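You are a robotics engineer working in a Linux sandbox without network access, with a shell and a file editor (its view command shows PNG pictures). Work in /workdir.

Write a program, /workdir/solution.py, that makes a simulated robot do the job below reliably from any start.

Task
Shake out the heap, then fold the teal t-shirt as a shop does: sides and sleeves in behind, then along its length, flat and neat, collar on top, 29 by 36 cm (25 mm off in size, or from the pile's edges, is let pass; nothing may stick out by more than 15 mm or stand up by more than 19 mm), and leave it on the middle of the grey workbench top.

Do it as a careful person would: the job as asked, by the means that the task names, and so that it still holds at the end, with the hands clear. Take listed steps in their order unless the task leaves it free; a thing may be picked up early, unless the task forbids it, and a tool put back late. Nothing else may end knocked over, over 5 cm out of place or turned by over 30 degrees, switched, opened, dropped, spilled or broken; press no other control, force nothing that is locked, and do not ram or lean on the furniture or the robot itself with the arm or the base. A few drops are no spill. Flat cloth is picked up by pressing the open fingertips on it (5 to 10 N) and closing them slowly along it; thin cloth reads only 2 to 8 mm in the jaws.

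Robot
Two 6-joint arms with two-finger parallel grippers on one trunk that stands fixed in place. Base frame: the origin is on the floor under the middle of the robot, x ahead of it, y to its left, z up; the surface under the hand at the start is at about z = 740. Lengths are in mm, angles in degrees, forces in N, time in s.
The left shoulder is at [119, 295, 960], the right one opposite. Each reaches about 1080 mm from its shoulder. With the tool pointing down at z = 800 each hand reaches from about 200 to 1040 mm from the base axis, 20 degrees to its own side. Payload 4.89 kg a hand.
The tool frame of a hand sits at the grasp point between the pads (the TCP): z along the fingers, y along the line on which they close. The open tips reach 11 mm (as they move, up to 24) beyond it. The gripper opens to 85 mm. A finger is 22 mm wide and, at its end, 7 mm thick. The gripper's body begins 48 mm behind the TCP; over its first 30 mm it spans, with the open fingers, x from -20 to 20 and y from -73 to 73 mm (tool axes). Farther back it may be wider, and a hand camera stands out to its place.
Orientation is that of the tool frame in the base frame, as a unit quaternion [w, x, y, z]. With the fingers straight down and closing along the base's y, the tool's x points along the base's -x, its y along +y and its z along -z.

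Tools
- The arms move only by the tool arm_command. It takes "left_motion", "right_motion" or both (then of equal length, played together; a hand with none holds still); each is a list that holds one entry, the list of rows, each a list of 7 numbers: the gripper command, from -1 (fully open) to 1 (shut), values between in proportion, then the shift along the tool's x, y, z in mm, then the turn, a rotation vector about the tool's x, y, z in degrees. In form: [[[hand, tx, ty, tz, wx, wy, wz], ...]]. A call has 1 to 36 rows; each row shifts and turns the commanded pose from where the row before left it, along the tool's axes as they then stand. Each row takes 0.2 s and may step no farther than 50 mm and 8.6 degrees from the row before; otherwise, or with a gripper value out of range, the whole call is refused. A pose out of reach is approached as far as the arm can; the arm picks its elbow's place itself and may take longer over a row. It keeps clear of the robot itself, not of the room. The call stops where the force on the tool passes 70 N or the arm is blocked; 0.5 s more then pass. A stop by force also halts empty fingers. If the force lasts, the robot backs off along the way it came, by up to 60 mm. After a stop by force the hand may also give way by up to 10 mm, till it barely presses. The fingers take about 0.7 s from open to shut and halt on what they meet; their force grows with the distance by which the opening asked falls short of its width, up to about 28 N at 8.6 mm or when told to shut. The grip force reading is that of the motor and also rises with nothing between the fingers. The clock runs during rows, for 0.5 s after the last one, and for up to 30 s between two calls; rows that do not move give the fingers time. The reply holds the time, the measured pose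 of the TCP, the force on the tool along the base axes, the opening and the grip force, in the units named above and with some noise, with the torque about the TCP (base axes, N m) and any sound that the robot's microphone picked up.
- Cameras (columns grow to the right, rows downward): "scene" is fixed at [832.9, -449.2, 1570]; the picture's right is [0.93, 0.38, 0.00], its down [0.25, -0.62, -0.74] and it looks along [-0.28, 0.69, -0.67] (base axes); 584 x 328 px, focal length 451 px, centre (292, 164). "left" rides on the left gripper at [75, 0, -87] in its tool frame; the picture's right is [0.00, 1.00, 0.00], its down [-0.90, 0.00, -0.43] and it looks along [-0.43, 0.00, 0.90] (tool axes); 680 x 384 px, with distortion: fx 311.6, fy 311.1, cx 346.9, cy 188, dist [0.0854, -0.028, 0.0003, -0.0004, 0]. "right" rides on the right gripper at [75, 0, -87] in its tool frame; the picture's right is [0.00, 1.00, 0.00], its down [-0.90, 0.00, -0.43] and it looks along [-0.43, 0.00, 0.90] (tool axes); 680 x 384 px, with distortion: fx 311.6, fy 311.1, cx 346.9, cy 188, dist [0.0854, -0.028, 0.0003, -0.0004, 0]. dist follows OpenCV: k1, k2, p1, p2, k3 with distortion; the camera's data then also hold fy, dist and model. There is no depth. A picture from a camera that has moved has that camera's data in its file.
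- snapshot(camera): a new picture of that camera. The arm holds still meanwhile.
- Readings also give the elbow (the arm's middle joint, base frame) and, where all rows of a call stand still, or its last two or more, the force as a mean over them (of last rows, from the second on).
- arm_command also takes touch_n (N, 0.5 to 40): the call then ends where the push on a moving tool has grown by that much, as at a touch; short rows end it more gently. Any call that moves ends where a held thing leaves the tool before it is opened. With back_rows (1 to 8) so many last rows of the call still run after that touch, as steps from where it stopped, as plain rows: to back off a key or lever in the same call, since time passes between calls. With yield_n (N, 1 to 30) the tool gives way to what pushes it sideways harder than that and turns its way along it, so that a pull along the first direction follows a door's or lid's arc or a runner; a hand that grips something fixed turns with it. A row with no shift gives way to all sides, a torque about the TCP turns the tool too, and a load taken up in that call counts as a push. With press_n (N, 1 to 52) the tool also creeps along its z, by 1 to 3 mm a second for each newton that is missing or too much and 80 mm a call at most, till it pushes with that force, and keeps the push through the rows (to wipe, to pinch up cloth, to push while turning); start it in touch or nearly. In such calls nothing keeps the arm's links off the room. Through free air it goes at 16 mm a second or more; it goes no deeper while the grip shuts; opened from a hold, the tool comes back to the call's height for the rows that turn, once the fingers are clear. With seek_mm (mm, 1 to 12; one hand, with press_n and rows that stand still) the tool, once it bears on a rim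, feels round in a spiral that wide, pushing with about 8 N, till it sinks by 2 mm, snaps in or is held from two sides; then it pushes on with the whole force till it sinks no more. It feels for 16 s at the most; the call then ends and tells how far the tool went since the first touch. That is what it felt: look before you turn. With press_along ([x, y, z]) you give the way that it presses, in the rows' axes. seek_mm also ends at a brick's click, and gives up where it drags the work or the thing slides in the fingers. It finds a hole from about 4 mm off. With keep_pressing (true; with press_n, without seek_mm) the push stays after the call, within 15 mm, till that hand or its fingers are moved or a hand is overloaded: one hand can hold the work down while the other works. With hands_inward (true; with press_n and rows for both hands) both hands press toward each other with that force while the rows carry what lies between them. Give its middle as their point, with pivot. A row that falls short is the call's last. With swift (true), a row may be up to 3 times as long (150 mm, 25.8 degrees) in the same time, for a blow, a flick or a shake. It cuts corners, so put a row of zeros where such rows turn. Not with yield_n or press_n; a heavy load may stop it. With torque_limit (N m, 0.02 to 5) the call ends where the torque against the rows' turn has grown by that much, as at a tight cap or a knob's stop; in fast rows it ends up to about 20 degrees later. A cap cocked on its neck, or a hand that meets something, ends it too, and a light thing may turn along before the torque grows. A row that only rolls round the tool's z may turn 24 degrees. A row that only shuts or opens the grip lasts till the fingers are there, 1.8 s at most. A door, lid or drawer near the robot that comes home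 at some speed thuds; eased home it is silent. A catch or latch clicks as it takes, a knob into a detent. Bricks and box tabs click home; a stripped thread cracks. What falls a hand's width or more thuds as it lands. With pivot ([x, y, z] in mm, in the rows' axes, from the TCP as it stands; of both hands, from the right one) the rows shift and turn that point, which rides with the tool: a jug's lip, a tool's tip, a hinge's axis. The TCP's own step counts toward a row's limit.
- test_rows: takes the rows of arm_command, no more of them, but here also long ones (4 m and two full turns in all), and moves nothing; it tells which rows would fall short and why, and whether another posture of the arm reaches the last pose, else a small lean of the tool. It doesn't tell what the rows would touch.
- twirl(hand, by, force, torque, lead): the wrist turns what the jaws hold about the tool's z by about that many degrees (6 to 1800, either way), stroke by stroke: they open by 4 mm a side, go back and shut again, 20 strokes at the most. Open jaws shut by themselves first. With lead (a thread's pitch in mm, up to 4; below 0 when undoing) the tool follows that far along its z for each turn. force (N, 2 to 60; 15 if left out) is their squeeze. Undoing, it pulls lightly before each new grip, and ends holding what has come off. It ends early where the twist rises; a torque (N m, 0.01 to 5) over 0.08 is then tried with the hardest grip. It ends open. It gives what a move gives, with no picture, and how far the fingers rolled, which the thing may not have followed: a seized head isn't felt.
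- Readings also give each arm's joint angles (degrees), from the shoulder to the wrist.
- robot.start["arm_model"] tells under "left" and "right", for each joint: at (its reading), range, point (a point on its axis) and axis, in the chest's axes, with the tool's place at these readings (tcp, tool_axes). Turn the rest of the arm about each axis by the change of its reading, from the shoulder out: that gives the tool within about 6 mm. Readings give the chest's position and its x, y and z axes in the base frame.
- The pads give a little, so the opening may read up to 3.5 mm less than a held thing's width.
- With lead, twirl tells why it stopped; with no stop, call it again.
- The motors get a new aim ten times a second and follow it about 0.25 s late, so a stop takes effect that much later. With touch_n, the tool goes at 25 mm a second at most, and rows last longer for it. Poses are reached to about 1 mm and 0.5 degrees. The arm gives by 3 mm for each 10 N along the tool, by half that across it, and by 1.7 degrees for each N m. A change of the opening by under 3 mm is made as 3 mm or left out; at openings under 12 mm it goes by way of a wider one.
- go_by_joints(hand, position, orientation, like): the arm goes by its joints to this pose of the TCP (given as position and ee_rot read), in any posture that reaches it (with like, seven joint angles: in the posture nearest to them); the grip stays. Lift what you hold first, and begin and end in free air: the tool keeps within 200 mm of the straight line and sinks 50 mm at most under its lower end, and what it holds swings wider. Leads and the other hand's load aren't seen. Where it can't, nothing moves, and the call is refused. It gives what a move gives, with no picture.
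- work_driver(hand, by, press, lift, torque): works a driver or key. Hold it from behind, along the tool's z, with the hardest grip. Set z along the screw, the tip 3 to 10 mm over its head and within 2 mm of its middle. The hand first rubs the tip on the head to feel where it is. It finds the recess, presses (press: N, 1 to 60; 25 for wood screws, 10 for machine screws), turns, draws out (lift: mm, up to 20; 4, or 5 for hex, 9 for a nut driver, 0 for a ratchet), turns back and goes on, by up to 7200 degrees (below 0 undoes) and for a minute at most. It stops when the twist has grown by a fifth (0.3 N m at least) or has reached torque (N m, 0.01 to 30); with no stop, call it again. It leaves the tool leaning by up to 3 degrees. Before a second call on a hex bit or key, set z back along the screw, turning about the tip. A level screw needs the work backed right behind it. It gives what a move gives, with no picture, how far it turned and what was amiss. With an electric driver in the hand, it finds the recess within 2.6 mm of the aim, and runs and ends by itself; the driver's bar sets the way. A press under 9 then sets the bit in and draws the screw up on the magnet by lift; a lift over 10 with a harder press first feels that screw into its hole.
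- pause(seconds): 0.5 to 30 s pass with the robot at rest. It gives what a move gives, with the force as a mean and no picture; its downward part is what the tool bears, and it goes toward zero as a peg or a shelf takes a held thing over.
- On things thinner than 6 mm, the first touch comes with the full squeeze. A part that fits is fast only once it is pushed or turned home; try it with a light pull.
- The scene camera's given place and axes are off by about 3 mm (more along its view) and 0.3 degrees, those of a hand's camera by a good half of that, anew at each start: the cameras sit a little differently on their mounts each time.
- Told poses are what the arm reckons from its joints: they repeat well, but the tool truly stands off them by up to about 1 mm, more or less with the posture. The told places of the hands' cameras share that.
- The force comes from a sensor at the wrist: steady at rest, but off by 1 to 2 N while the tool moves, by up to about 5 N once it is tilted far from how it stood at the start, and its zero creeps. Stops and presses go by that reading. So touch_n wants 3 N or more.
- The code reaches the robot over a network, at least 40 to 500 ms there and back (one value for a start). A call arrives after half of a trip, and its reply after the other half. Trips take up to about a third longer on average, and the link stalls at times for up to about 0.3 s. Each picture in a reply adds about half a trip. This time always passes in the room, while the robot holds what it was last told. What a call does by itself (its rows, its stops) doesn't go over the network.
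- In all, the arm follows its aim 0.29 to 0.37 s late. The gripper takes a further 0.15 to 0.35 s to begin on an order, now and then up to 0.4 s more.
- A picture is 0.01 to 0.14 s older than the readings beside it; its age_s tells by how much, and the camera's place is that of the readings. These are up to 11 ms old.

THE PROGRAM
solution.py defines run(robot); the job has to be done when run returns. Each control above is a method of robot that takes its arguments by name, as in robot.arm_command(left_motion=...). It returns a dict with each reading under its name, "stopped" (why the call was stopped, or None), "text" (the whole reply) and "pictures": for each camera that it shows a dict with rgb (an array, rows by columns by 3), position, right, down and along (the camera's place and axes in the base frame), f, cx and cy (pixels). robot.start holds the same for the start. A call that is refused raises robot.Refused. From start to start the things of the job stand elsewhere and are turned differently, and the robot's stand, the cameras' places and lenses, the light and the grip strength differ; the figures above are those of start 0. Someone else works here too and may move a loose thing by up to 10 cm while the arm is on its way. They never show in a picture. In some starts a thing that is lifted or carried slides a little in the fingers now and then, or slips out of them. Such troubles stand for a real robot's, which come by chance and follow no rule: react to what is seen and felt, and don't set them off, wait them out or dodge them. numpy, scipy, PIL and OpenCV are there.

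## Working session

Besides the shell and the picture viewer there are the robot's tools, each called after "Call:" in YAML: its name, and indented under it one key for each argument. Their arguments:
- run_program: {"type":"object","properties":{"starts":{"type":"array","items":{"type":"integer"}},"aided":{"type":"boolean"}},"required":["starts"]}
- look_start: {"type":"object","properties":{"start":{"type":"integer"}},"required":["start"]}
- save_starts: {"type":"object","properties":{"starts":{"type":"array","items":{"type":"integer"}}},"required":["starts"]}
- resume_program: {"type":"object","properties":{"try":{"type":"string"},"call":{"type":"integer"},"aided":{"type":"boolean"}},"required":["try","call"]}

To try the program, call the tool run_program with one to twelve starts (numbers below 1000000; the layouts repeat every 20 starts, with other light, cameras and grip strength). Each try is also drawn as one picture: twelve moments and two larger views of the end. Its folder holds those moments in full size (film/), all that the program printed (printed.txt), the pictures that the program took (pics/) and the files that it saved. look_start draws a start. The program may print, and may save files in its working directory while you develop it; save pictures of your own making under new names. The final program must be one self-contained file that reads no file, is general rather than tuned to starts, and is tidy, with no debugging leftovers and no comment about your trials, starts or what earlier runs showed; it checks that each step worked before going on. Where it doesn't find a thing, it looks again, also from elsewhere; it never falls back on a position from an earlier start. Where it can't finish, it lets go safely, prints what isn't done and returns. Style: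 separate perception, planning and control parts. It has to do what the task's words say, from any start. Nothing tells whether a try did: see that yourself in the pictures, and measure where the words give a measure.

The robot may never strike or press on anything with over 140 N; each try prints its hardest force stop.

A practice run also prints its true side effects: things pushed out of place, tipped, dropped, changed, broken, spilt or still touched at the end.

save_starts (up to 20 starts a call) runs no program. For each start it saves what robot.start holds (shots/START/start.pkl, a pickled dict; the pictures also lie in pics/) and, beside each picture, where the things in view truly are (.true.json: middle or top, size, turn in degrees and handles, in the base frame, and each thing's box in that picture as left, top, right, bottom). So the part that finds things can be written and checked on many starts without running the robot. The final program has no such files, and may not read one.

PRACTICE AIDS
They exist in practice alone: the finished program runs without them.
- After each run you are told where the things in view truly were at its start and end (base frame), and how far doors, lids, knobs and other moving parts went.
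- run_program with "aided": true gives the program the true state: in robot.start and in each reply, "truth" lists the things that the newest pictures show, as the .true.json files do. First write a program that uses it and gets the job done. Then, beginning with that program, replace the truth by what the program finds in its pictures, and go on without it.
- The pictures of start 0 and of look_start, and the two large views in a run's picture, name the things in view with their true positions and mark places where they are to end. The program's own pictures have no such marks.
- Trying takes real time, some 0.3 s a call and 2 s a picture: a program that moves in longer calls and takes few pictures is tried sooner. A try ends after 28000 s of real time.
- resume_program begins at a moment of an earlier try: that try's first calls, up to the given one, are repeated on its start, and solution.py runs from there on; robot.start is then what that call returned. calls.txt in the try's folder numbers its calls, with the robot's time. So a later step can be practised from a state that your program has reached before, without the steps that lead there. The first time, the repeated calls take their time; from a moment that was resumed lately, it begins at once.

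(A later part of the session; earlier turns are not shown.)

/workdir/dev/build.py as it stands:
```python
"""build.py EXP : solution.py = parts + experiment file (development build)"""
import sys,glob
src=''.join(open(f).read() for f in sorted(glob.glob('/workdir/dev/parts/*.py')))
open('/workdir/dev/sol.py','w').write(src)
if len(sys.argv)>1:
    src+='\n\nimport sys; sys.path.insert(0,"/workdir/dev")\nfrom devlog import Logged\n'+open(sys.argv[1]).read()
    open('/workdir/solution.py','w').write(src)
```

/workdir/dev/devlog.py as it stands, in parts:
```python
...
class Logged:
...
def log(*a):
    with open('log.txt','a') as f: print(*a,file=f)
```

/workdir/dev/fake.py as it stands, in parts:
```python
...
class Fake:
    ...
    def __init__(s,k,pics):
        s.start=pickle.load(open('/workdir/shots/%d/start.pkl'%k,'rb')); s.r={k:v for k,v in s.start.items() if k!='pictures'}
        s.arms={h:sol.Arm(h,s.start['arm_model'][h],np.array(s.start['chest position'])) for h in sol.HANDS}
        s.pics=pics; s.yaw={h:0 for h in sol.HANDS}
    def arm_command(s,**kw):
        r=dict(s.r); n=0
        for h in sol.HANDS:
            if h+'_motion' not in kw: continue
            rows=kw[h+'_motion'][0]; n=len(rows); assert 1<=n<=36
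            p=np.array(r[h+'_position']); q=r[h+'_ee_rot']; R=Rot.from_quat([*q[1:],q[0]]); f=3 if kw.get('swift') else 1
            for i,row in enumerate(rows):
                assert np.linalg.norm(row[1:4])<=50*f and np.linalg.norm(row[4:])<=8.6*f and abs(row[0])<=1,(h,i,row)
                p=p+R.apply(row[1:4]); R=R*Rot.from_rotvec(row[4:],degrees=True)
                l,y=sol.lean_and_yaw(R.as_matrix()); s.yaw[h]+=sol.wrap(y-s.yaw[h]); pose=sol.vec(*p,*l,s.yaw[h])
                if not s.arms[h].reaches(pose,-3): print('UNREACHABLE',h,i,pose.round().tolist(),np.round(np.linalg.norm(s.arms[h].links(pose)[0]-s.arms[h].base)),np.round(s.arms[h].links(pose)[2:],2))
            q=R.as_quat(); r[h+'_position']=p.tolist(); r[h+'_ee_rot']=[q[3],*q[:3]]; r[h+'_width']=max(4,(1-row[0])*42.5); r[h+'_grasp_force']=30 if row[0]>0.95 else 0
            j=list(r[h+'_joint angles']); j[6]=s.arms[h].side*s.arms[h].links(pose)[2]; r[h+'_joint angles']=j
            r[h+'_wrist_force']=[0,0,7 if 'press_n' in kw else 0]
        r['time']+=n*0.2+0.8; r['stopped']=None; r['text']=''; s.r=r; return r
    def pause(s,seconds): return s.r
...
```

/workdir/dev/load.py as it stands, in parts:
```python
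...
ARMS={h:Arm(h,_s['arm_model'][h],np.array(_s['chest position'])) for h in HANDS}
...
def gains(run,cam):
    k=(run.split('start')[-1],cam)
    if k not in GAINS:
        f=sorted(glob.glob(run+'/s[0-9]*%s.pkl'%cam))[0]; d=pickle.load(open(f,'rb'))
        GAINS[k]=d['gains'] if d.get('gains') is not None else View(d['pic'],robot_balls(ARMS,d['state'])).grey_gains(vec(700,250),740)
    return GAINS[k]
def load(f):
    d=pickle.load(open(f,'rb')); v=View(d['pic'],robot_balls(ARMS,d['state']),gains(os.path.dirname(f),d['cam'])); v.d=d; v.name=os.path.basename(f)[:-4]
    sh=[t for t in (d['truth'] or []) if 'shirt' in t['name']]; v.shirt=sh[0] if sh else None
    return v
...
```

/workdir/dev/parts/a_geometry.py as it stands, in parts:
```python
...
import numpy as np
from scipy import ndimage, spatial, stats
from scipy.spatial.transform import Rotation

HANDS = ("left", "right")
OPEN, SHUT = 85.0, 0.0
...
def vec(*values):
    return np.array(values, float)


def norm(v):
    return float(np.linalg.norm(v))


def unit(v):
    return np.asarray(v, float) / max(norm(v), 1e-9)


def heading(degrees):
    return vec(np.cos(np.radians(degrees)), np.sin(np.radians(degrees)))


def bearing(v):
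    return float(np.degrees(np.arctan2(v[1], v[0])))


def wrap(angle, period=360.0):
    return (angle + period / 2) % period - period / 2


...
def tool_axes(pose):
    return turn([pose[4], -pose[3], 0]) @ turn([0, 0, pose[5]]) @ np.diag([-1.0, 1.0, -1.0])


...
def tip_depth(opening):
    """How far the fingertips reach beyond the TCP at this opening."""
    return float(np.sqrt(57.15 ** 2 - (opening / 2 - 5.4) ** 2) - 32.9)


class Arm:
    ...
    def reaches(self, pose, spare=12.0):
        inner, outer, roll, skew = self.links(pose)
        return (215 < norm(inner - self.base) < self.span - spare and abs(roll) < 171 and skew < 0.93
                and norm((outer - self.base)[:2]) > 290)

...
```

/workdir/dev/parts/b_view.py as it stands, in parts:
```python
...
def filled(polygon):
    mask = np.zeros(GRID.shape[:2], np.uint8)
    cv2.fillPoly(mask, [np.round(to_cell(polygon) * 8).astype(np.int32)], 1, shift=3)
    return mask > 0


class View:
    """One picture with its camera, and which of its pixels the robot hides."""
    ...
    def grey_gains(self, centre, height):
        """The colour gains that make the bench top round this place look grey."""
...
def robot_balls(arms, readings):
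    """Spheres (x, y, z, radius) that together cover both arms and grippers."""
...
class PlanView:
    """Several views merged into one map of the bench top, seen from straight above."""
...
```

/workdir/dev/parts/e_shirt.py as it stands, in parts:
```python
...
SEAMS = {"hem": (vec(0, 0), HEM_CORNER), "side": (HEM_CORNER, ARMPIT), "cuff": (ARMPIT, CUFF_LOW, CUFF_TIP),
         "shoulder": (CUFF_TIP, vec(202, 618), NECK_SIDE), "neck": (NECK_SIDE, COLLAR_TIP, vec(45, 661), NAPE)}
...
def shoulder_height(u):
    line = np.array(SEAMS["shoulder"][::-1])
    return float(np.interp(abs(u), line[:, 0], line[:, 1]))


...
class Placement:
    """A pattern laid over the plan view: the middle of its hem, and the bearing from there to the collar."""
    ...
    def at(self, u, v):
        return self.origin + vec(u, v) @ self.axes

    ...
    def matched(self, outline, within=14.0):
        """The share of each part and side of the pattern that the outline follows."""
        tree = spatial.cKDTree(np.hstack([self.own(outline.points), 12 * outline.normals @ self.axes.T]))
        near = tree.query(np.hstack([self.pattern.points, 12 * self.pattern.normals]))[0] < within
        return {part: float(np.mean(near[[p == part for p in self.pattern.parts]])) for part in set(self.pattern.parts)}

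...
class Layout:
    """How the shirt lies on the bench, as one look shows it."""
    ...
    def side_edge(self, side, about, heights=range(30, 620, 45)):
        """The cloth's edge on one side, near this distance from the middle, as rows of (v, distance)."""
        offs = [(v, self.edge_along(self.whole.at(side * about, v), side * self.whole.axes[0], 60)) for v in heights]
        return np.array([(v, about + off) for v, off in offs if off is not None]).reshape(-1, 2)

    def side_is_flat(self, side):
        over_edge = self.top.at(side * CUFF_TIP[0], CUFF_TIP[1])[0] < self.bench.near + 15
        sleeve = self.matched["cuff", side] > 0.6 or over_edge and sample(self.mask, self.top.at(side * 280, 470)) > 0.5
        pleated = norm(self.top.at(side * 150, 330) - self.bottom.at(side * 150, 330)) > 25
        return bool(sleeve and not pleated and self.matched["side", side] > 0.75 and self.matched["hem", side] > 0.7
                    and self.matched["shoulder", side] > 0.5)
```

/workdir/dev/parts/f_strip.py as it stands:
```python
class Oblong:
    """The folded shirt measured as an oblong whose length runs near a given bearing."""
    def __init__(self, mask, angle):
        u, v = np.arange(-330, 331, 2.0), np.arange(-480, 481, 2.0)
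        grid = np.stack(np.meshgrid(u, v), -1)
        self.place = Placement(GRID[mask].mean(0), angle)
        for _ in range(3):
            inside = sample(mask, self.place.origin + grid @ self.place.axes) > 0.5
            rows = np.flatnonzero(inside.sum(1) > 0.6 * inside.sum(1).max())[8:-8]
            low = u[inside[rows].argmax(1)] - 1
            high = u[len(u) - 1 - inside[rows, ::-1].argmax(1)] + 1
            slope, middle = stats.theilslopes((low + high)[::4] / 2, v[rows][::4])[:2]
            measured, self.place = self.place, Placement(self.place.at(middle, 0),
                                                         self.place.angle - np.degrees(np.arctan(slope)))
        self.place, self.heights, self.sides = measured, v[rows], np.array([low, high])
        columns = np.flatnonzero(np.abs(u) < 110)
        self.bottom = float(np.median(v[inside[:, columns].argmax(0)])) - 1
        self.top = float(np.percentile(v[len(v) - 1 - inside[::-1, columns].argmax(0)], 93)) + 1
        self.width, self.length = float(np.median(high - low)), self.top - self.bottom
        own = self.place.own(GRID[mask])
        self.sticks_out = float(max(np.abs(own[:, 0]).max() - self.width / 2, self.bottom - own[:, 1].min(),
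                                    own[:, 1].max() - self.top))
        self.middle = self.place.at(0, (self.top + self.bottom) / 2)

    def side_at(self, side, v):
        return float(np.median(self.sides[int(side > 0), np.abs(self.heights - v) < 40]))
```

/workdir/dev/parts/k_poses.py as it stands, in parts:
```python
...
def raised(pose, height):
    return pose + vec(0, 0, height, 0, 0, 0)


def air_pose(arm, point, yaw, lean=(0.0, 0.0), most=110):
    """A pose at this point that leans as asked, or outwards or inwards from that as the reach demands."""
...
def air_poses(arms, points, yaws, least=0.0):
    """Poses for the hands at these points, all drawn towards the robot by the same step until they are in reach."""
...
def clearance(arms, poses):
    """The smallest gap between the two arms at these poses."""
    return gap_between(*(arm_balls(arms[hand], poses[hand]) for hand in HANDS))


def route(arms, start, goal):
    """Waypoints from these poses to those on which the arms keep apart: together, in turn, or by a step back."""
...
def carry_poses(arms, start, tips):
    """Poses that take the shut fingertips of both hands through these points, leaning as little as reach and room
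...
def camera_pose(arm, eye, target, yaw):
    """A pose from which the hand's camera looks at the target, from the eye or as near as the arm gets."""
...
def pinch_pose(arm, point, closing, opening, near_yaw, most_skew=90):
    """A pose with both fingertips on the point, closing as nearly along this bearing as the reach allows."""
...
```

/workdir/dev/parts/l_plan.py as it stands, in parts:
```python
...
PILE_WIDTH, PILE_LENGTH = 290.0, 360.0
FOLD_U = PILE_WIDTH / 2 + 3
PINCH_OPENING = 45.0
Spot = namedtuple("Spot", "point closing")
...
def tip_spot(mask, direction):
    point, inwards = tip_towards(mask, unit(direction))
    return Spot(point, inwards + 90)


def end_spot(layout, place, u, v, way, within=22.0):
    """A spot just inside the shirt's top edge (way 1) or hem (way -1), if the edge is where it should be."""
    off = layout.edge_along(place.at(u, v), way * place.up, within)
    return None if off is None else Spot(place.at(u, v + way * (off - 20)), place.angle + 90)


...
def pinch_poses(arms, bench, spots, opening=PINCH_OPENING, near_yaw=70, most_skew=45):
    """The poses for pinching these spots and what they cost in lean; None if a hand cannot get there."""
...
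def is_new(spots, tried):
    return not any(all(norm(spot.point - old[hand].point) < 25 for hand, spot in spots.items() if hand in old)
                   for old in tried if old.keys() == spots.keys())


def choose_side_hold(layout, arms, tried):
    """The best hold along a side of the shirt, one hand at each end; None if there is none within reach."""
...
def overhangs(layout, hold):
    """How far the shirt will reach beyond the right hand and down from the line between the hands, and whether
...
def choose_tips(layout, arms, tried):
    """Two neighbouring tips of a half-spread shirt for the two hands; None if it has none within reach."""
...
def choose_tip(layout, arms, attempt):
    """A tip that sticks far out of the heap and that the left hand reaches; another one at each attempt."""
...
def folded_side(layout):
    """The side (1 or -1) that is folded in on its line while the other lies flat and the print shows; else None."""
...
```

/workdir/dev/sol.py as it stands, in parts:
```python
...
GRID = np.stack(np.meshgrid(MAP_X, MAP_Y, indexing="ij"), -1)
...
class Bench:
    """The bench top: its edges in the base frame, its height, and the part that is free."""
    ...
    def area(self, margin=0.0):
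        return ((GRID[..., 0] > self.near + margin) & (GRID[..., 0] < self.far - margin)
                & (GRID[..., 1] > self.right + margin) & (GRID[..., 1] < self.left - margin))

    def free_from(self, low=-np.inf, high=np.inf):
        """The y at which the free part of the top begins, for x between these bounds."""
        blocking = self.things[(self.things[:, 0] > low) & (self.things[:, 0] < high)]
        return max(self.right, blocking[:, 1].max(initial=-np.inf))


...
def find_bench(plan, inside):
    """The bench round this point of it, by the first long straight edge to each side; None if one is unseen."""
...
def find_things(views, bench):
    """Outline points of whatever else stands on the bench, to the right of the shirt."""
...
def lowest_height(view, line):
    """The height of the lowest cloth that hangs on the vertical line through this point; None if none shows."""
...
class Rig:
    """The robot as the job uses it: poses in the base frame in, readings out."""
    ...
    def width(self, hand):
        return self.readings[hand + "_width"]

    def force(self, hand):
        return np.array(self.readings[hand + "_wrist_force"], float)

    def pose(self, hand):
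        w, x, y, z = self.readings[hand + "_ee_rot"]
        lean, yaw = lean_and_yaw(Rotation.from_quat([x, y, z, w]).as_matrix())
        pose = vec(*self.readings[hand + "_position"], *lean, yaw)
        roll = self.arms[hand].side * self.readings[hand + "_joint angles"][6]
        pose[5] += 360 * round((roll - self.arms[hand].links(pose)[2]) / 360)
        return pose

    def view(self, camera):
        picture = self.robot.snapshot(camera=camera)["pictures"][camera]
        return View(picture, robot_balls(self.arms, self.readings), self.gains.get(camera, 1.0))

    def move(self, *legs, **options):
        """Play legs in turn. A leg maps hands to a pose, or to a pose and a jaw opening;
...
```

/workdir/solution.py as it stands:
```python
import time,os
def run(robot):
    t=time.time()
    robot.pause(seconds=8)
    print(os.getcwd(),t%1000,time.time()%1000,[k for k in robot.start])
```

```bash
cd /workdir/dev; sed -i 's/^from scipy import ndimage, spatial, stats$/from scipy import ndimage, spatial/; s/^from scipy.spatial.transform import Rotation$/from scipy.spatial.transform import Rotation\nfrom scipy.stats import theilslopes/' parts/a_geometry.py; sed -i 's/stats.theilslopes/theilslopes/' parts/f_strip.py
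python - <<'EOF'
import re
p='/workdir/dev/parts/e_shirt.py'; s=open(p).read()
old=s[s.index('    def side_is_flat(self, side):'):]
new='''    def side_is_flat(self, side):
        """Whether the body lies flat and square on this side, from the hem to the shoulder."""
        pleated = norm(self.top.at(side * 150, 330) - self.bottom.at(side * 150, 330)) > 35
        return bool(not pleated and self.matched["side", side] > 0.6 and self.matched["hem", side] > 0.7
                    and self.matched["shoulder", side] > 0.35)
'''
open(p,'w').write(s.replace(old,new))
p='/workdir/dev/parts/l_plan.py'; s=open(p).read()
s+='''

def second_side_spots(layout, side):
    """Spots at shoulder and hem that lie one pile's width from the folded side; None if an edge is astray."""
    line = np.polyfit(*layout.side_edge(side, PILE_WIDTH / 2).T, 1)
    spots = []
    for place, way, v in ((layout.top, 1, shoulder_height(FOLD_U)), (layout.bottom, -1, 0.0)):
        u = place.own(layout.whole.at(side * (np.polyval(line, v) - PILE_WIDTH - 5), v))[0]
        spots.append(end_spot(layout, place, u, shoulder_height(u) if way > 0 else 0, way))
    return None if None in spots else dict(zip(HANDS, sorted(spots, key=lambda spot: -spot.point[1])))
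'''
open(p,'w').write(s)
EOF
cat > e4.py <<'EOF'
from devlog import log
import os,re,pickle
START=int(re.findall(r'\d+',os.getcwd())[-1]) if 'start' in os.getcwd() else 0
VAR={20:dict(z=0,inset=123,fs=45),13:dict(z=1,inset=123,fs=30),14:dict(z=0,inset=105,fs=45),16:dict(z=1,inset=105,fs=80),7:dict(z=0,inset=123,fs=80),18:dict(z=0,inset=123,fs=30)}.get(START,dict(z=0,inset=123,fs=45))
class Mishap(Exception): pass
class Job:
    def __init__(s,robot):
        s.robot=robot; s.rig=Rig(robot); s.arms=s.rig.arms; s.npinch=START; s.tried=[]
    def poses(s): return {h:s.rig.pose(h) for h in HANDS}
    def travel(s,goal,opening=None):
        start=s.poses()
        return [{**{h:p if opening is None or h not in goal else [*p,opening] for h,p in stop.items()},'speed':140} for stop in route(s.arms,start,{**start,**goal})]
    def arrived(s,goal,within=15):
        short={h:round(norm(s.rig.pose(h)[:3]-p[:3])) for h,p in goal.items() if norm(s.rig.pose(h)[:3]-p[:3])>within}
        if short: raise Mishap('fell short %s'%short)
    def survey(s):
        rig=s.rig; balls=robot_balls(rig.arms,rig.readings)
        guess=(rig.pose('left')[:2]+rig.pose('right')[:2])/2+vec(150,0)
        views=[]
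        for cam,p in s.robot.start['pictures'].items():
            rig.gains[cam]=View(p,balls).grey_gains(guess,740); views.append(View(p,balls,rig.gains[cam]))
        c=GRID[PlanView(views,780).cloth()].mean(0)
        rig.move({**{h:camera_pose(rig.arms[h],vec(c[0]-110,c[1]+dy,1400),vec(c[0]+20,c[1]+dy,740),180) for h,dy in(('left',250),('right',-230))},'speed':130})
        views=[rig.view(cam) for cam in('left','right','scene')]
        plan=PlanView(views,740); s.bench=b=find_bench(plan,c); b.things=find_things(views,b)
        pickle.dump((b.near,b.far,b.right,b.left,b.top,b.things,rig.gains),open('bench.pkl','wb'))
        log('bench',np.round([b.near,b.far,b.right,b.left]),b.free_from())
        return Layout(PlanView(views,750),b)
    def look(s,height=5):
        rig,b=s.rig,s.bench; y=(b.free_from()+b.left)/2
        rig.move(*s.travel({h:camera_pose(rig.arms[h],vec(b.near+230,y+dy,1400),vec(b.near+340,y+dy,740),180) for h,dy in(('left',180),('right',-230))},PINCH_OPENING))
        l=Layout(PlanView([rig.view(cam) for cam in(*HANDS,'scene')],b.top+height),b)
        if l.score: log('LOOK share %.2f score %.0f rival %.0f angle %.0f print %.0f'%(l.share,l.score,l.rival,l.whole.angle,l.print_area),' '.join('%s %.1f/%.1f'%(k,l.matched[k,-1],l.matched[k,1]) for k in SEAMS))
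        return l
    def yaws(s): return {h:float(np.clip(s.rig.pose(h)[5],-70,100)) for h in HANDS}
    def holding(s,hands):
        lost=[h for h in hands if s.rig.width(h)<1.5]
        if lost: raise Mishap('slipped '+str(lost))
    def pinch(s,spots,opening=PINCH_OPENING,other={},skew=45,near_yaw=70,above=4):
        rig,b=s.rig,s.bench
        poses=pinch_poses(s.arms,b,spots,opening,near_yaw,skew)
        if poses is None: raise Mishap('unreachable pinch')
        s.npinch+=1; scheme=s.npinch%2
        log('pinch scheme',scheme,{h:p.round().tolist() for h,p in poses.items()})
        down={h:raised(p,above) for h,p in poses.items()}
        legs=s.travel({**{h:raised(p,70) for h,p in poses.items()},**other})
        for leg in legs: leg.update({h:[*leg[h],opening] for h in poses})
        rig.move(*legs,{**{h:raised(p,12) for h,p in down.items()},'speed':60},down)
        s.arrived(down)
        for _ in range(3):
            if all(rig.force(h)[2]>2.5 for h in poses): break
            rig.move({**{h:raised(rig.pose(h),-0.5) for h in poses},'rows':2},press_n=7)
        rise=tip_depth(0)-tip_depth(opening); P={h:rig.pose(h) for h in poses}
        settle={**{h:raised(P[h],-0.4) for h in P},'rows':2}
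        if scheme:
            rig.move(settle,{**{h:[*raised(P[h],rise),15] for h in P},'rows':4},press_n=7)
            rig.move({**{h:[*raised(rig.pose(h),2),SHUT] for h in P},'rows':3})
        else:
            rig.move(settle,{**{h:[*raised(P[h],rise),SHUT] for h in P},'rows':4},press_n=7)
            weak=[h for h in P if rig.readings[h+'_grasp_force']<12]
            if weak and s.npinch%4==0:
                log('regrip',weak)
                rig.move({**{h:[*raised(rig.pose(h),1),14] for h in weak},'rows':3},{**{h:[*raised(rig.pose(h),1.5),SHUT] for h in weak},'rows':3})
        s.holding(poses)
    def release(s,hands,opening=35):
        rig=s.rig; P={h:rig.pose(h) for h in hands}
        rig.move({**{h:[*raised(p,3),opening] for h,p in P.items()},'rows':4},{**{h:raised(p,40) for h,p in P.items()},'rows':2},{**{h:air_poses(s.arms,{h:p[:3]+vec(0,0,120)},{h:p[5]},norm(p[3:5]))[h] for h,p in P.items()},'rows':2})
    def line(s,x,z,ys,yaws,least=0):
        return air_poses(s.arms,{h:vec(x,ys[h],z) for h in HANDS},yaws,least)
    def lift(s,hands,h=60):
        return {**{k:raised(s.rig.pose(k),h) for k in hands},'speed':60}
    def set_down(s):
        rig,b=s.rig,s.bench
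        held=[h for h in HANDS if rig.jaws[h]<5 and rig.width(h)>1.5]
        up=air_poses(s.arms,{h:rig.pose(h)[:3]*(1,1,0)+vec(0,0,max(rig.pose(h)[2],b.top+(420 if held else 120))) for h in HANDS},{h:rig.pose(h)[5] for h in HANDS})
        rig.move({**{h:[*up[h],SHUT if h in held else PINCH_OPENING] for h in HANDS},'speed':90})
        if not held: return
        yaws=s.yaws(); middle=b.free_from()+300
        ys={'left':middle+200,'right':middle-200} if len(held)==2 else {'left':middle+50,'right':middle-450} if held==['left'] else {'left':middle+500,'right':middle}
        rig.move(*s.travel(s.line(480,1520,ys,yaws,25)),{**s.line(b.near+430,1450,ys,yaws,25),'speed':100},{**{h:p for h,p in s.line(b.near+400,1250,ys,yaws).items() if h in held},'speed':100},{**{h:p for h,p in s.line(b.near+130,b.top+60,ys,yaws).items() if h in held},'speed':100})
        s.release(held)
    def shake_out(s,spots):
        rig,b=s.rig,s.bench; R=s.arms['right']
        one=lambda p,yaw,least=0:air_poses(s.arms,{'left':p},{'left':yaw},least)['left']
        s.pinch(spots,other=air_poses(s.arms,{'right':vec(450,min(b.free_from()-250,spots['left'].point[1]-450),1150)},{'right':120}),above=6,skew=90)
        T=vec(max(b.near+170,500),b.free_from()+190)
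        here=rig.pose('left'); yaw=float(np.clip(here[5],-90,90))
        top=one(vec(*T,1640),yaw,40); mid=one(vec(*((T+here[:2])/2),1150),(yaw+here[5])/2,10)
        eye=camera_pose(R,vec(T[0]-80,T[1]-450,1180),vec(*T,1000),90)
        low=raised(top,-220)
        rig.move(s.lift(['left'],50),{'left':mid,'speed':120},{'left':top,'right':eye,'speed':130},*[{'left':p,'speed':140} for p in(low,top,low,top)],{'left':top,'rows':2})
        s.holding(['left'])
        z=lowest_height(rig.view('right'),top[:2]); hand=rig.pose('left')[:3]
        length=900 if z is not None and z<b.top+20 else float(np.clip(hand[2]-z if z is not None else 700,450,900)); log('hang length',length,'z',z)
        start=one(vec(*T,min(b.top+length,hand[2])),yaw,20)
        end=one(vec(T[0],T[1]+min(520,length),max(b.top+100,b.top+length-420)),yaw,10)
        eye=camera_pose(R,vec(T[0]-60,T[1]-120,b.top+400),vec(T[0],T[1]+20,b.top),90)
        rig.move({'left':start,'speed':100},{'left':end,'right':eye,'speed':80})
        s.holding(['left'])
        plan=PlanView([rig.view('right')],b.top+6)
        s.pinch({'right':tip_spot(plan.cloth()&b.area(),vec(0,-1))},above=5,skew=90)
        s.spread(length-90)
    def stretch(s,x,z,middle,gap,yaws):
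        """lift, bring the hands side by side, part them till the cloth is taut"""
        rig=s.rig; goal=s.line(x,z,{'left':middle+gap/2,'right':middle-gap/2},yaws,20)
        P=s.poses(); up={h:raised(p,70) for h,p in P.items()}
        swing=wrap(bearing(P['left'][:2]-P['right'][:2])-90); legs=[]
        if abs(swing)>40:
            half={h:(up[h]+goal[h])/2 for h in HANDS}; c=(half['left'][:3]+half['right'][:3])/2
            span=(norm(P['left'][:2]-P['right'][:2])+gap)/2
            legs=[{**air_poses(s.arms,{h:c+vec(*heading(90+swing/2),0)*span/2*s.arms[h].side for h in HANDS},{h:half[h][5] for h in HANDS},10),'speed':120}]
        rig.move({**up,'speed':60},*legs,{**goal,'speed':120})
        s.holding(HANDS); s.arrived(goal,40)
        for k in range(3):
            P=s.poses()
            if rig.move({**air_poses(s.arms,{h:p[:3]+vec(0,80*s.arms[h].side,0) for h,p in P.items()},yaws,20),'speed':5},touch_n=4.5): break
            if min(abs(rig.force(h)[1]) for h in HANDS)>2.5: break
        s.holding(HANDS)
        gap=rig.pose('left')[1]-rig.pose('right')[1]; log('taut',gap)
        return gap
    def lay_near(s,ys,yaws,depth,exact):
        """shake, swing the cloth out and draw it down towards the robot"""
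        rig,b=s.rig,s.bench; at=lambda x,z,least=0:s.line(x,z,ys,yaws,least)
        z=b.top+depth; hi,lo=at(480,z+250,30),at(480,z+100,30)
        out=at(b.near+205+depth,z+30,20)['right'][0]
        xe=float(np.clip(out-depth-20,max(b.near+60,360),b.near+205)) if exact else max(b.near+60,360)
        out=min(out,xe+depth+20); log('lay near from',out,'to',xe)
        rig.move(*[{**p,'speed':140} for p in(hi,lo,hi,lo,hi)],{**hi,'rows':1},{**at(out,z+170,30),'speed':145},{**at(out,z+20,20),'speed':145},{**at(out*0.55+xe*0.45,b.top+0.48*depth),'speed':145},{**at(xe+30,b.top+60),'speed':90},{**at(xe,b.top+36),'speed':30})
        s.holding(HANDS); s.release(HANDS)
    def spread(s,gap):
        rig,b=s.rig,s.bench; yaws=s.yaws(); middle=(b.free_from()+b.left)/2
        gap=s.stretch(480,1420,min(middle,330),gap,yaws)-10
        middle=min(middle,b.free_from()+100+gap/2)
        s.lay_near({'left':middle+gap/2,'right':middle-gap/2},yaws,540,False)
    def farthest(s,y,yaw,most=32):
        for x in range(1100,400,-5):
            if air_pose(s.arms['right'],vec(x,y,s.bench.top+35),yaw,most=most) is not None: return x
    def lay_away(s,ys,yaws,depth):
        rig,b=s.rig,s.bench; at=lambda x,z,least=0:s.line(x,z,ys,yaws,least)
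        xf=min(max(b.near+depth+8,255+depth+45),s.farthest(ys['right'],yaws['right'],20))
        xs=max(255,min(xf-depth-70,b.near-30),b.near-90); z0=b.top+depth+60
        hi,lo=at(max(xs,400),z0+130,10),at(max(xs,400),z0-10,10)
        z1=b.top+min(depth+25,xf-xs-20); log('lay away from',xs,'to',xf)
        rig.move(*[{**p,'speed':140} for p in(hi,lo,hi,lo)],{**at(xs,z0),'speed':50},{**at(xs,z1),'speed':80},{**at((xs+xf)/2,(z1+b.top+50)/2),'speed':100},{**at(xf-40,b.top+60),'speed':100},{**at(xf,b.top+36),'speed':25})
        s.holding(HANDS); s.release(HANDS)
    def lay_z(s,ys,yaws,depth):
        rig,b=s.rig,s.bench; at=lambda x,z,least=0:s.line(x,b.top+24+z,ys,yaws,least)
        xe=float(np.clip(880-424,b.near+75,b.near+205)); xs=max(400,xe-20)
        hi,lo=at(xs,depth+170,10),at(xs,depth+30,10); log('lay Z to',xe)
        rig.move(*[{**p,'speed':140} for p in(hi,lo,hi,lo)],{**lo,'rows':3},{**at(xs+30,depth),'speed':40},{**at(xe+424,230),'speed':60},{**at(xe+424,230),'rows':2})
        rig.view('scene')
        rig.move({**at(xe+295,250),'speed':45},{**at(xe+150,195),'speed':45},{**at(xe+50,90),'speed':45},{**at(xe+10,30),'speed':30},{**at(xe,14),'speed':30})
        s.holding(HANDS); s.release(HANDS)
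    def relay(s,layout,hold,face_up):
        rig,b=s.rig,s.bench
        beyond,depth,flap_near=overhangs(layout,hold)
        log('HOLD',hold.side,hold.on_line,{h:layout.whole.own(p.point).round().tolist() for h,p in hold.spots.items()},'face up',face_up,'over',round(beyond),round(depth),flap_near)
        s.pinch(hold.spots)
        gap=norm(hold.spots['left'].point-hold.spots['right'].point); yaws=s.yaws(); yr=b.free_from()+max(beyond,30)+25
        gap=s.stretch(460,b.top+depth+100,yr+gap/2+15,gap+(0 if hold.on_line else -40),yaws)-(18 if hold.on_line else 10)
        ys={'right':yr,'left':yr+gap}
        if not hold.on_line: s.lay_near(ys,yaws,min(depth,560),False)
        elif flap_near!=face_up: s.lay_away(ys,yaws,depth)
        elif VAR['z'] and face_up: s.lay_z(ys,yaws,depth); return 'z'
        else: s.lay_near(ys,yaws,depth,True)
    def carry(s,tips,speeds):
        path=carry_poses(s.arms,s.poses(),tips)
        if path is None: raise Mishap('no carry')
        for p in path: log('   ',{h:q.round().tolist() for h,q in p.items()},round(clearance(s.arms,p)))
        return [{**p,'speed':v} for p,v in zip(path,speeds)]
    def tuck(s,layout,side,spots):
        rig,b=s.rig,s.bench; log('TUCK',side,{h:layout.whole.own(p.point).round().tolist() for h,p in spots.items()})
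        s.pinch(spots)
        inward=side*layout.whole.axes[0]; along=unit(spots['left'].point-spots['right'].point)
        steps=[(8,30,0),(40,90,8),(130,190,20),(215,240,20),(200,215,20),(110,110,20),(35,40,16),(19,14,12)]
        tips=[{h:vec(*(spots[h].point+inward*d+along*s.arms[h].side*e/2),b.top+z) for h in HANDS} for d,z,e in steps]
        legs=s.carry(tips,[40,45,45,45,30,45,45,20])
        rig.move(*legs[:4]); s.holding(HANDS); rig.view('scene')
        rig.move(*legs[4:]); s.holding(HANDS); s.release(HANDS)
    def fold_length(s,strip):
        rig,b=s.rig,s.bench; p=strip.place; v=strip.top-350
        own={side:vec(strip.side_at(side,v)-side*(145-VAR['inset']),v) for side in(-1,1)}
        sides=dict(zip(HANDS,sorted(own,key=lambda k:-p.at(*own[k])[0])))
        spots={h:Spot(p.at(*own[k]),p.angle) for h,k in sides.items()}
        log('LENGTH',VAR,{k:o.round().tolist() for k,o in own.items()})
        s.pinch(spots,opening=48,near_yaw=0,above=12)
        goal=vec(b.near+360,max(b.middle[1],b.free_from()+240))
        for back in range(0,200,15):
            u1,v1=p.own(goal+vec(-back,0)); v1-=172; va=v1+385
            steps=[(0,v+3,35),(0,v+(va-v)*0.1,100),(0.1,v+(va-v)*0.55,250),(0.6,va,352),(1,va,352),(1,va-60,310),(1,va-200,170),(1,va-325,60),(1,v1+20,30),(1,v1,24)]
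            tips=[{h:vec(*p.at(own[k][0]+k*min(z/20,5)+u1*share,w),b.top+z) for h,k in sides.items()} for share,w,z in steps]
            path=carry_poses(s.arms,s.poses(),tips)
            if path and max(norm(q[3:5]) for q in path[-1].values())<25: break
        f=VAR['fs']; legs=s.carry(tips,[35,45,45,45,30,f,f,f,30,20])
        rig.move(*legs[:5]); s.holding(HANDS); rig.view('scene'); rig.view('right')
        rig.move(*legs[5:]); s.holding(HANDS); rig.view('scene'); s.release(HANDS,30)
    def inspect(s,o):
        rig,b=s.rig,s.bench; c=o.middle
        rig.move(*s.travel({'left':camera_pose(s.arms['left'],vec(c[0]-150,c[1]+330,b.top+200),vec(*c,b.top),-65),'right':camera_pose(s.arms['right'],vec(c[0]-150,c[1]-330,b.top+220),vec(*c,b.top),65)},OPEN))
        rig.view('left'); rig.view('right')
    def measure(s,layout,angle,name):
        o=Oblong(layout.mask,angle); log(name,'width %.0f length %.0f out %.0f angle %.0f'%(o.width,o.length,o.sticks_out,o.place.angle),o.middle.round(),'sides',np.ptp(o.sides,axis=1),'print',layout.print_area); return o
    def run(s):
        layout=s.survey(); attempt=0; unseen=0; strip=None
        try: log('TEST',{k:v for k,v in s.robot._r.test_rows(left_motion=[[[-1,0,0,-900,0,0,0]]],right_motion=[[[-1,0,0,0,0,0,0]]]).items() if k!='pictures'})
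        except Exception as e: log('TEST failed',e)
        for rnd in range(8):
            spots=None; did=None
            try:
                log('ROUND',rnd)
                if layout.share<0.03: return print('no cloth')
                side=folded_side(layout) if rnd else None
                second=side and second_side_spots(layout,side)
                hold=choose_side_hold(layout,s.arms,s.tried) if layout.known and rnd else None
                if second and is_new(second,s.tried) and pinch_poses(s.arms,s.bench,second):
                    spots=second; s.tuck(layout,side,second); did='z'
                elif hold:
                    face_up=layout.print_area>200; unseen=0 if face_up or not hold.on_line else unseen+1
                    spots=hold.spots; did=s.relay(layout,hold,face_up or unseen==2)
                else:
                    spots=choose_tips(layout,s.arms,s.tried) if layout.share>0.3 and rnd else None
                    if spots: log('TIPS'); s.pinch(spots,skew=90); s.spread(norm(spots['left'].point-spots['right'].point)-40)
                    else: attempt+=1; s.shake_out(choose_tip(layout,s.arms,attempt-1))
                s.tried=[]
            except Mishap as e:
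                log('MISHAP',e); did=None
                if spots: s.tried.append(spots)
                s.set_down()
            before=layout; layout=s.look(10 if did else 5)
            if did and layout.share>0.3:
                up=before.whole.up if side else vec(0,np.sign(before.whole.up@(hold.spots['left'].point-hold.spots['right'].point)))
                strip=s.measure(layout,bearing(up),'STRIP')
                if 240<strip.width<340 and strip.length>600: break
                strip=None
        if strip is None: return print('not ready')
        try: s.fold_length(strip)
        except Mishap as e: log('MISHAP',e); s.set_down()
        layout=s.look(18); s.inspect(s.measure(layout,strip.place.angle,'PILE'))
def run(robot):
    Job(Logged(robot)).run()
EOF
cat > t8.py <<'EOF'
"""dry run with synthetic plan views"""
import os,sys,glob,pickle,numpy as np; sys.path.insert(0,'/workdir/dev'); sys.path.insert(0,'/workdir')
from fake import Fake
import solution as S
os.makedirs('/tmp/fk',exist_ok=True); os.chdir('/tmp/fk')
class Plan:
    def __init__(s,mask,face): s.mask=mask; s.seen=np.ones_like(mask); s.face=face
    def cloth(s): return s.mask
def shirt(p,lo=-999,hi=999,top=999,bot=-999,face=0):
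    half=S.HALF_OUTLINE; full=np.vstack([half,half[::-1]*(-1,1)])
    m=S.filled(np.array([p.at(*q) for q in full])); o=p.own(S.GRID)
    pr=S.GRID[(abs(o[...,0])<60)&(abs(o[...,1]-470)<20)] if face else np.zeros((0,2))
    return m&(o[...,0]>lo)&(o[...,0]<hi)&(o[...,1]<top)&(o[...,1]>bot),pr
real=S.find_print
S.find_print=lambda plan,m: plan.face if hasattr(plan,'face') else real(plan,m)
for a in sys.argv[1:]:
    k,mode=a.split(':'); k=int(k)
    open('log.txt','w'); print('== start',a)
    f=Fake(k,lambda cam: pickle.load(open(sorted(glob.glob('/workdir/runs/*_start%d/s*%s.pkl'%(k,cam)))[0],'rb'))['pic'])
    j=S.Job(S.Logged(f)); seq=[]; S.VAR['z']='z' in mode
    def look(height=5):
        b=j.bench; y0=b.free_from()
        if not seq:
            P=(lambda x:S.Placement((x,y0+40),90)) if 'l' in mode else (lambda x:S.Placement((x,y0+700),-90))
            X1=S.Placement((b.near+560,b.middle[1]+130),180)
            tri=S.filled(np.array([(b.near+40,y0+60),(b.near+40,y0+780),(b.near+450,y0+500)]))
            away='a' in mode; sg=(1 if 'l' in mode else -1)*(1 if away else -1); x=min(b.near+380,780) if away else b.near+200
            seq.extend([(tri,np.zeros((0,2))),shirt(X1,top=505),shirt(P(b.near+300),-231,231,face=1)]+([] if 'z' in mode else [shirt(P(x),*((-999,145) if sg>0 else (-145,999)),face=1)])+[shirt(P(x),-145,145,face=1),shirt(P(b.near+360),-145,145,bot=330,face=1)]); j.i=0
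        j.rig.move(*j.travel({h:S.camera_pose(j.arms[h],S.vec(b.near+230,(y0+b.left)/2+dy,1400),S.vec(b.near+340,(y0+b.left)/2+dy,740),180) for h,dy in(('left',180),('right',-230))},45))
        l=S.Layout(Plan(*seq[min(j.i,len(seq)-1)]),b); j.i+=1; S.log('LOOK',l.known,round(l.score),round(l.rival),round(l.whole.angle)); return l
    j.look=look
    j.run()
    print(''.join(l[:200].rstrip()+'\n' for l in open('log.txt') if not l.startswith('  #')))
EOF
python - <<'EOF'
p='/workdir/dev/fake.py'; s=open(p).read()
if 'ARMS CLOSE' not in s:
    s=s.replace("        r=dict(s.r); n=0\n","        r=dict(s.r); n=0; T={}\n")
    s=s.replace("                if not s.arms[h].reaches(pose,-3)","                T.setdefault(h,[]).append(pose)\n                if not s.arms[h].reaches(pose,-3)")
    s=s.replace("        r['time']+=","        for h in T: s.at[h]=T[h][-1]\n        if len(s.at)==2:\n            g=[sol.clearance(s.arms,{h:T[h][i] if h in T else s.at[h] for h in sol.HANDS}) for i in range(n)]\n            if min(g)<15: print('ARMS CLOSE',np.round(g).astype(int).tolist(),{h:T[h][int(np.argmin(g))].round().tolist() for h in T})\n        r['time']+=")
    s=s.replace("s.pics=pics;","s.pics=pics; s.at={};")
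    open(p,'w').write(s)
EOF
python build.py e4.py; time python t8.py 0:r
```

```text
== start 0:r
bench [ 247. 1045. -344.  870.] 52.5
TEST failed 'Fake' object has no attribute 'test_rows'
ROUND 0
pinch scheme 1 {'left': [523.0, 368.0, 762.0, -0.0, 0.0, 124.0]}
hang length 900 z -99703.16318866753
pinch scheme 0 {'right': [632.0, 181.0, 762.0, 0.0, 0.0, 74.0]}
taut 1289.9999999999995
lay near from 865.7486943918686 to 360
LOOK False 667 510 235
ROUND 1
TIPS
pinch scheme 1 {'left': [666.0, 550.0, 762.0, 0.0, 0.0, 7.0], 'right': [301.0, 145.0, 762.0, 0.0, 0.0, 70.0]}
taut 985.1475906606076
lay near from 920 to 360
LOOK True 1582 458 180
ROUND 2
HOLD -1 False {'left': [-148.0, 20.0], 'right': [-332.0, 491.0]} face up False over 81 660 False
pinch scheme 0 {'left': [789.0, 244.0, 762.0, 0.0, 0.0, 0.0], 'right': [317.0, 61.0, 762.0, 0.0, 0.0, 59.0]}
taut 946.442264838176
lay near from 868.221831337147 to 360
LOOK True 1813 807 270
ROUND 3
HOLD -1 True {'left': [-148.0, 19.0], 'right': [-148.0, 624.0]} face up True over 54 515 False
pinch scheme 1 {'left': [695.0, 734.0, 762.0, -0.0, 0.0, 90.0], 'right': [695.0, 129.0, 762.0, 0.0, 0.0, 90.0]}
taut 1085.1784560666983
lay away from 255 to 814.8919125517797
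LOOK True 1787 940 270
ROUND 4
TUCK 1 {'left': [-147.0, 19.0], 'right': [-147.0, 623.0]}
pinch scheme 0 {'left': [596.0, 734.0, 762.0, -0.0, 0.0, 90.0], 'right': [596.0, 130.0, 762.0, -0.0, 0.0, 90.0]}
    {'left': [588.0, 734.0, 794.0, 0.0, 0.0, 90.0], 'right': [588.0, 130.0, 794.0, 0.0, 0.0, 90.0]} 278
    {'left': [556.0, 738.0, 854.0, 0.0, 0.0, 90.0], 'right': [556.0, 126.0, 854.0, 0.0, 0.0, 90.0]} 263
    {'left': [466.0, 744.0, 954.0, 0.0, 0.0, 90.0], 'right': [466.0, 120.0, 954.0, 0.0, 0.0, 90.0]} 218
    {'left': [381.0, 744.0, 1004.0, 0.0, 0.0, 90.0], 'right': [381.0, 119.0, 1004.0, 0.0, 0.0, 90.0]} 153
    {'left': [396.0, 744.0, 979.0, 0.0, 0.0, 90.0], 'right': [396.0, 119.0, 979.0, 0.0, 0.0, 90.0]} 167
    {'left': [486.0, 744.0, 874.0, 0.0, 0.0, 90.0], 'right': [486.0, 120.0, 874.0, 0.0, 0.0, 90.0]} 232
    {'left': [561.0, 742.0, 804.0, 0.0, 0.0, 90.0], 'right': [561.0, 122.0, 804.0, 0.0, 0.0, 90.0]} 269
    {'left': [577.0, 740.0, 778.0, 0.0, 0.0, 90.0], 'right': [577.0, 124.0, 778.0, 0.0, 0.0, 90.0]} 277
LOOK True 911 637 270
STRIP width 290 length 679 out 2 angle -90 [446. 414.] sides [0. 0.] print 4500.0
LENGTH {'z': False, 'inset': 123, 'fs': 45} {-1: [-123.0, -2.0], 1: [123.0, -2.0]}
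MISHAP unreachable pinch
LOOK False 584 584 270
PILE width 290 length 346 out 2 angle -90 [606. 248.] sides [0. 0.] print 4500.0

real	0m5.120s
user	0m5.439s
sys	0m0.332s
```

```bash
cd /workdir/dev; python - <<'EOF'
p='/workdir/dev/fake.py'; s=open(p).read()
s=s.replace("rows=kw[h+'_motion'][0]; n=len(rows)","rows=kw[h+'_motion'][0][:4 if 'touch_n' in kw else 99]; n=len(rows)").replace("r['stopped']=None;","r['stopped']='touch' if 'touch_n' in kw else None;")
open(p,'w').write(s)
EOF
cat > /tmp/m.py <<'EOF'
from load import *
b=Bench(245,1045,-344,870,740)
for far in HANDS:
  nearh=[h for h in HANDS if h!=far][0]; print('far hand',far)
  for x in range(400,901,50):
    row=[]
    for y in range(200,621,60):
        spots={far:Spot(vec(x+123,y),90),nearh:Spot(vec(x-123,y),90)}
        P={h:pinch_pose(ARMS[h],vec(*s.point,740),90,48,0,45) for h,s in spots.items()}
        if any(p is None for p in P.values()): row.append('   ----    '); continue
        c=min(clearance(ARMS,{h:raised(p,z) for h,p in P.items()}) for z in(0,70))
        row.append('%4d/%2d/%2d '%(c,norm(P['left'][3:5]),norm(P['right'][3:5])))
    print(x,*row)
EOF
cp /tmp/m.py t9.py; python t9.py
```

```text
far hand left
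400   52/ 0/ 0    17/ 0/ 0    -4/ 0/ 0   -27/ 0/ 0   -31/ 0/ 0   -69/ 0/20   -80/ 0/29     ----    
450   55/ 0/ 0    48/ 0/ 0    20/ 0/ 0     2/ 0/ 0    -1/ 0/ 0   -60/ 0/24   -64/ 0/35     ----    
500   54/ 0/ 0    53/ 0/ 0    45/ 0/ 0    30/ 0/ 0    -7/ 0/10   -43/ 0/30   -35/ 0/40     ----    
550   54/ 0/ 0    53/ 0/ 0    52/ 0/ 0    34/ 0/ 0    -7/ 0/20    -5/ 0/25     1/ 0/45     ----    
600   54/ 0/ 0    53/ 0/ 0    49/ 0/ 0    31/ 0/ 0     0/ 0/30    13/ 0/35     ----        ----    
650   54/ 0/ 0    53/ 0/ 0    45/ 0/ 0    41/ 0/10    30/ 0/24    55/ 0/35     ----        ----    
700   53/ 0/ 0    53/ 0/ 0    40/ 0/ 0    39/ 0/20    40/ 0/35     ----        ----        ----    
750   53/ 0/ 0    52/ 0/ 0    40/ 0/10    33/ 0/35    59/ 0/35     ----        ----        ----    
800   49/ 0/ 0    29/ 0/ 5     2/ 0/25     6/ 0/35     ----        ----        ----        ----    
850   30/10/ 5     3/ 5/15   -17/ 5/35    34/ 5/35     ----        ----        ----        ----    
900   23/20/15    24/20/30    38/15/35     ----        ----        ----        ----        ----    
far hand right
400   51/10/ 0    20/20/ 0    10/25/ 0   -19/25/10   -56/25/24    13/25/35     ----        ----    
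450   88/ 0/ 0    52/10/ 0    38/15/ 0   -19/15/20   -40/15/35     ----        ----        ----    
500   85/ 0/ 0    88/ 0/ 0    38/ 5/10   -30/ 5/35    26/ 5/35     ----        ----        ----    
550   82/ 0/ 0    67/ 0/ 5    20/ 0/20     9/ 0/35     ----        ----        ----        ----    
600   60/ 0/ 5    28/ 0/15   -23/ 0/35    79/ 0/35     ----        ----        ----        ----    
650   20/ 0/15   -17/ 0/30    39/ 0/35     ----        ----        ----        ----        ----    
700  -13/ 0/25     0/ 0/35     ----        ----        ----        ----        ----        ----    
750   -6/ 0/35    78/ 0/45     ----        ----        ----        ----        ----        ----    
800    ----        ----        ----        ----        ----        ----        ----        ----    
850    ----        ----        ----        ----        ----        ----        ----        ----    
900    ----        ----        ----        ----        ----        ----        ----        ----    
```

```bash
cd /workdir/dev; cat > t10.py <<'EOF'
import json,glob,pickle,numpy as np
for k in range(20):
    T={}
    for f in glob.glob('/workdir/shots/%d/pics/*.true.json'%k):
        for t in json.load(open(f))['things']: T[t['name']]=t
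    sh=T.pop('teal t-shirt')
    bs=sorted(glob.glob('/workdir/runs/*_start%d/bench.pkl'%k)); b=pickle.load(open(bs[-1],'rb')) if bs else None
    print(k,sh['centre'][:2],[(n,t['centre'][:2],t['size'],t['yaw']) for n,t in T.items()],b and np.round(b[:4]))
EOF
python t10.py; ls /workdir/runs
```

```text
0 [592.0, 276.0] [('washing basket', [801.0, -118.0], [300.0, 232.0, 70.0], -173.0)] [ 247. 1049. -344.  867.]
1 [589.0, 285.0] [('washing basket', [735.0, -160.0], [300.0, 232.0, 70.0], 178.0)] [ 233. 1049. -352.  885.]
2 [651.0, 105.0] [('washing basket', [647.0, -302.0], [300.0, 232.0, 70.0], 173.0)] [ 285. 1097. -504.  721.]
3 [749.0, 213.0] [('washing basket', [716.0, -173.0], [300.0, 232.0, 70.0], 154.0)] [ 389. 1199. -399.  819.]
4 [792.0, 276.0] [('washing basket', [851.0, -168.0], [300.0, 232.0, 70.0], -159.0)] [ 447. 1241. -346.  873.]
5 [751.0, 105.0] [] [ 382. 1195. -504.  730.]
6 [639.0, 335.0] [('washing basket', [839.0, -122.0], [300.0, 232.0, 70.0], -157.0)] None
7 [689.0, 185.0] [('washing basket', [781.0, -268.0], [300.0, 232.0, 70.0], -165.0)] None
8 [792.0, 276.0] [] None
9 [749.0, 213.0] [('washing basket', [863.0, -173.0], [300.0, 232.0, 70.0], -171.0)] None
10 [739.0, 185.0] [] None
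11 [749.0, 213.0] [('washing basket', [864.0, -186.0], [300.0, 232.0, 70.0], 166.0)] None
12 [749.0, 313.0] [('washing basket', [758.0, -111.0], [300.0, 232.0, 70.0], 176.0)] None
13 [792.0, 176.0] [('washing basket', [757.0, -261.0], [300.0, 232.0, 70.0], 180.0)] None
14 [741.0, 326.0] [('washing basket', [722.0, -97.0], [300.0, 232.0, 70.0], 160.0)] None
15 [792.0, 276.0] [('washing basket', [918.0, -127.0], [300.0, 232.0, 70.0], -177.0)] None
16 [692.0, 276.0] [('washing basket', [707.0, -123.0], [300.0, 232.0, 70.0], 161.0)] None
17 [751.0, 255.0] [('washing basket', [898.0, -130.0], [300.0, 232.0, 70.0], -180.0)] None
18 [649.0, 213.0] [('washing basket', [636.0, -240.0], [300.0, 232.0, 70.0], -172.0)] None
19 [640.0, 335.0] [('washing basket', [707.0, -155.0], [300.0, 232.0, 70.0], -172.0)] None
002_start6
003_start6
004_start1
004_start2
004_start6
005_start0
005_start1
005_start12
005_start13
005_start14
005_start15
005_start2
005_start3
005_start4
005_start5
005_start7
005_start8
006_start0
006_start1
006_start2
006_start3
006_start4
006_start5
007_start0
007_start1
007_start2
007_start3
007_start4
007_start5
008_start0
009_start1
```

```bash
cd /workdir/dev; cat > e5.py <<'EOF'
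from devlog import log
import os,re,pickle,time
START=int(re.findall(r'\d+',os.getcwd())[-1])
def run(robot):
    rig=Rig(robot); arms=rig.arms; rng=np.random.default_rng(START)
    rig.move({'left':vec(700,560,900,0,0,0),'right':vec(500,100,900,0,0,0),'speed':120})
    def rows(h,path):
        last=rig.pose(h); out=[]
        for st in path:
            A=tool_axes(last); out.append([0.,*(A.T@(st[:3]-last[:3])).tolist(),*Rotation.from_matrix(A.T@tool_axes(st)).as_rotvec(degrees=True).tolist()]); last=st
        return [out]
    res=[]; t0=time.time()
    while len(res)<150 and time.time()-t0<150:
        x,y,z=rng.uniform(450,800),rng.uniform(250,520),rng.choice([762,762,850,1000,1110])
        P={h:vec(x+123*arms[h].side,y,z,*(heading(rng.uniform(0,360))*rng.uniform(0,35)),rng.uniform(-45,45)) for h in HANDS}
        if not all(arms[h].reaches(P[h]) for h in HANDS): continue
        c=clearance(arms,P)
        if not -50<c<50: continue
        t=time.time(); r=robot.test_rows(**{h+'_motion':rows(h,[P[h]]) for h in HANDS})
        if len(res)<12: log(round(c),round(time.time()-t,2),{k:v for k,v in r.items() if k!='pictures'})
        res.append((P,c,r['text']))
    pickle.dump(res,open('tests.pkl','wb'))
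EOF
python build.py e5.py
```

```text
(no output)
```

Call:
run_program:
  starts: [0,1,2]
  aided: true

```text
start 0: the program ran to its end; ended at 54 s after 151 calls; force stops 0; side effects: none; picture: runs/010_start0/film.png
truly, at the start (base frame, mm): teal t-shirt middle [592.0, 276.0, 786.0], its own corners (two of the hem, then the upper outer ends) [[494.0, 319.0, 742.0], [525.0, 300.0, 741.0], [495.0, 237.0, 770.0], [496.0, 250.0, 744.0]], the middle of its top edge [650.0, 255.0, 819.0], 12% lying open; washing basket middle [801.0, -118.0, 775.0], turned -173.0 degrees
truly, at the end (base frame, mm): teal t-shirt middle [592.0, 276.0, 786.0], its own corners (two of the hem, then the upper outer ends) [[494.0, 319.0, 742.0], [525.0, 300.0, 741.0], [495.0, 237.0, 770.0], [496.0, 250.0, 744.0]], the middle of its top edge [650.0, 255.0, 819.0], 12% lying open; washing basket middle [801.0, -118.0, 775.0], turned -173.0 degrees

start 1: the program ran to its end; ended at 15 s after 151 calls; force stops 0; side effects: none; picture: runs/010_start1/film.png
truly, at the start (base frame, mm): teal t-shirt middle [589.0, 285.0, 781.0], its own corners (two of the hem, then the upper outer ends) [[494.0, 272.0, 749.0], [597.0, 307.0, 741.0], [503.0, 178.0, 748.0], [514.0, 349.0, 741.0]], the middle of its top edge [695.0, 250.0, 744.0], 12% lying open; washing basket middle [735.0, -160.0, 775.0], turned 178.0 degrees
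truly, at the end (base frame, mm): teal t-shirt middle [589.0, 285.0, 781.0], its own corners (two of the hem, then the upper outer ends) [[494.0, 272.0, 749.0], [597.0, 307.0, 741.0], [503.0, 178.0, 748.0], [514.0, 349.0, 741.0]], the middle of its top edge [695.0, 250.0, 744.0], 12% lying open; washing basket middle [735.0, -160.0, 775.0], turned 178.0 degrees

start 2: the program ran to its end; ended at 31 s after 151 calls; force stops 0; side effects: none; picture: runs/010_start2/film.png
truly, at the start (base frame, mm): teal t-shirt middle [651.0, 105.0, 781.0], its own corners (two of the hem, then the upper outer ends) [[746.0, 117.0, 749.0], [643.0, 83.0, 741.0], [738.0, 212.0, 748.0], [726.0, 40.0, 741.0]], the middle of its top edge [545.0, 139.0, 744.0], 12% lying open; washing basket middle [647.0, -302.0, 775.0], turned 173.0 degrees
truly, at the end (base frame, mm): teal t-shirt middle [651.0, 105.0, 781.0], its own corners (two of the hem, then the upper outer ends) [[746.0, 117.0, 749.0], [643.0, 83.0, 741.0], [738.0, 212.0, 748.0], [726.0, 40.0, 741.0]], the middle of its top edge [545.0, 139.0, 744.0], 12% lying open
```

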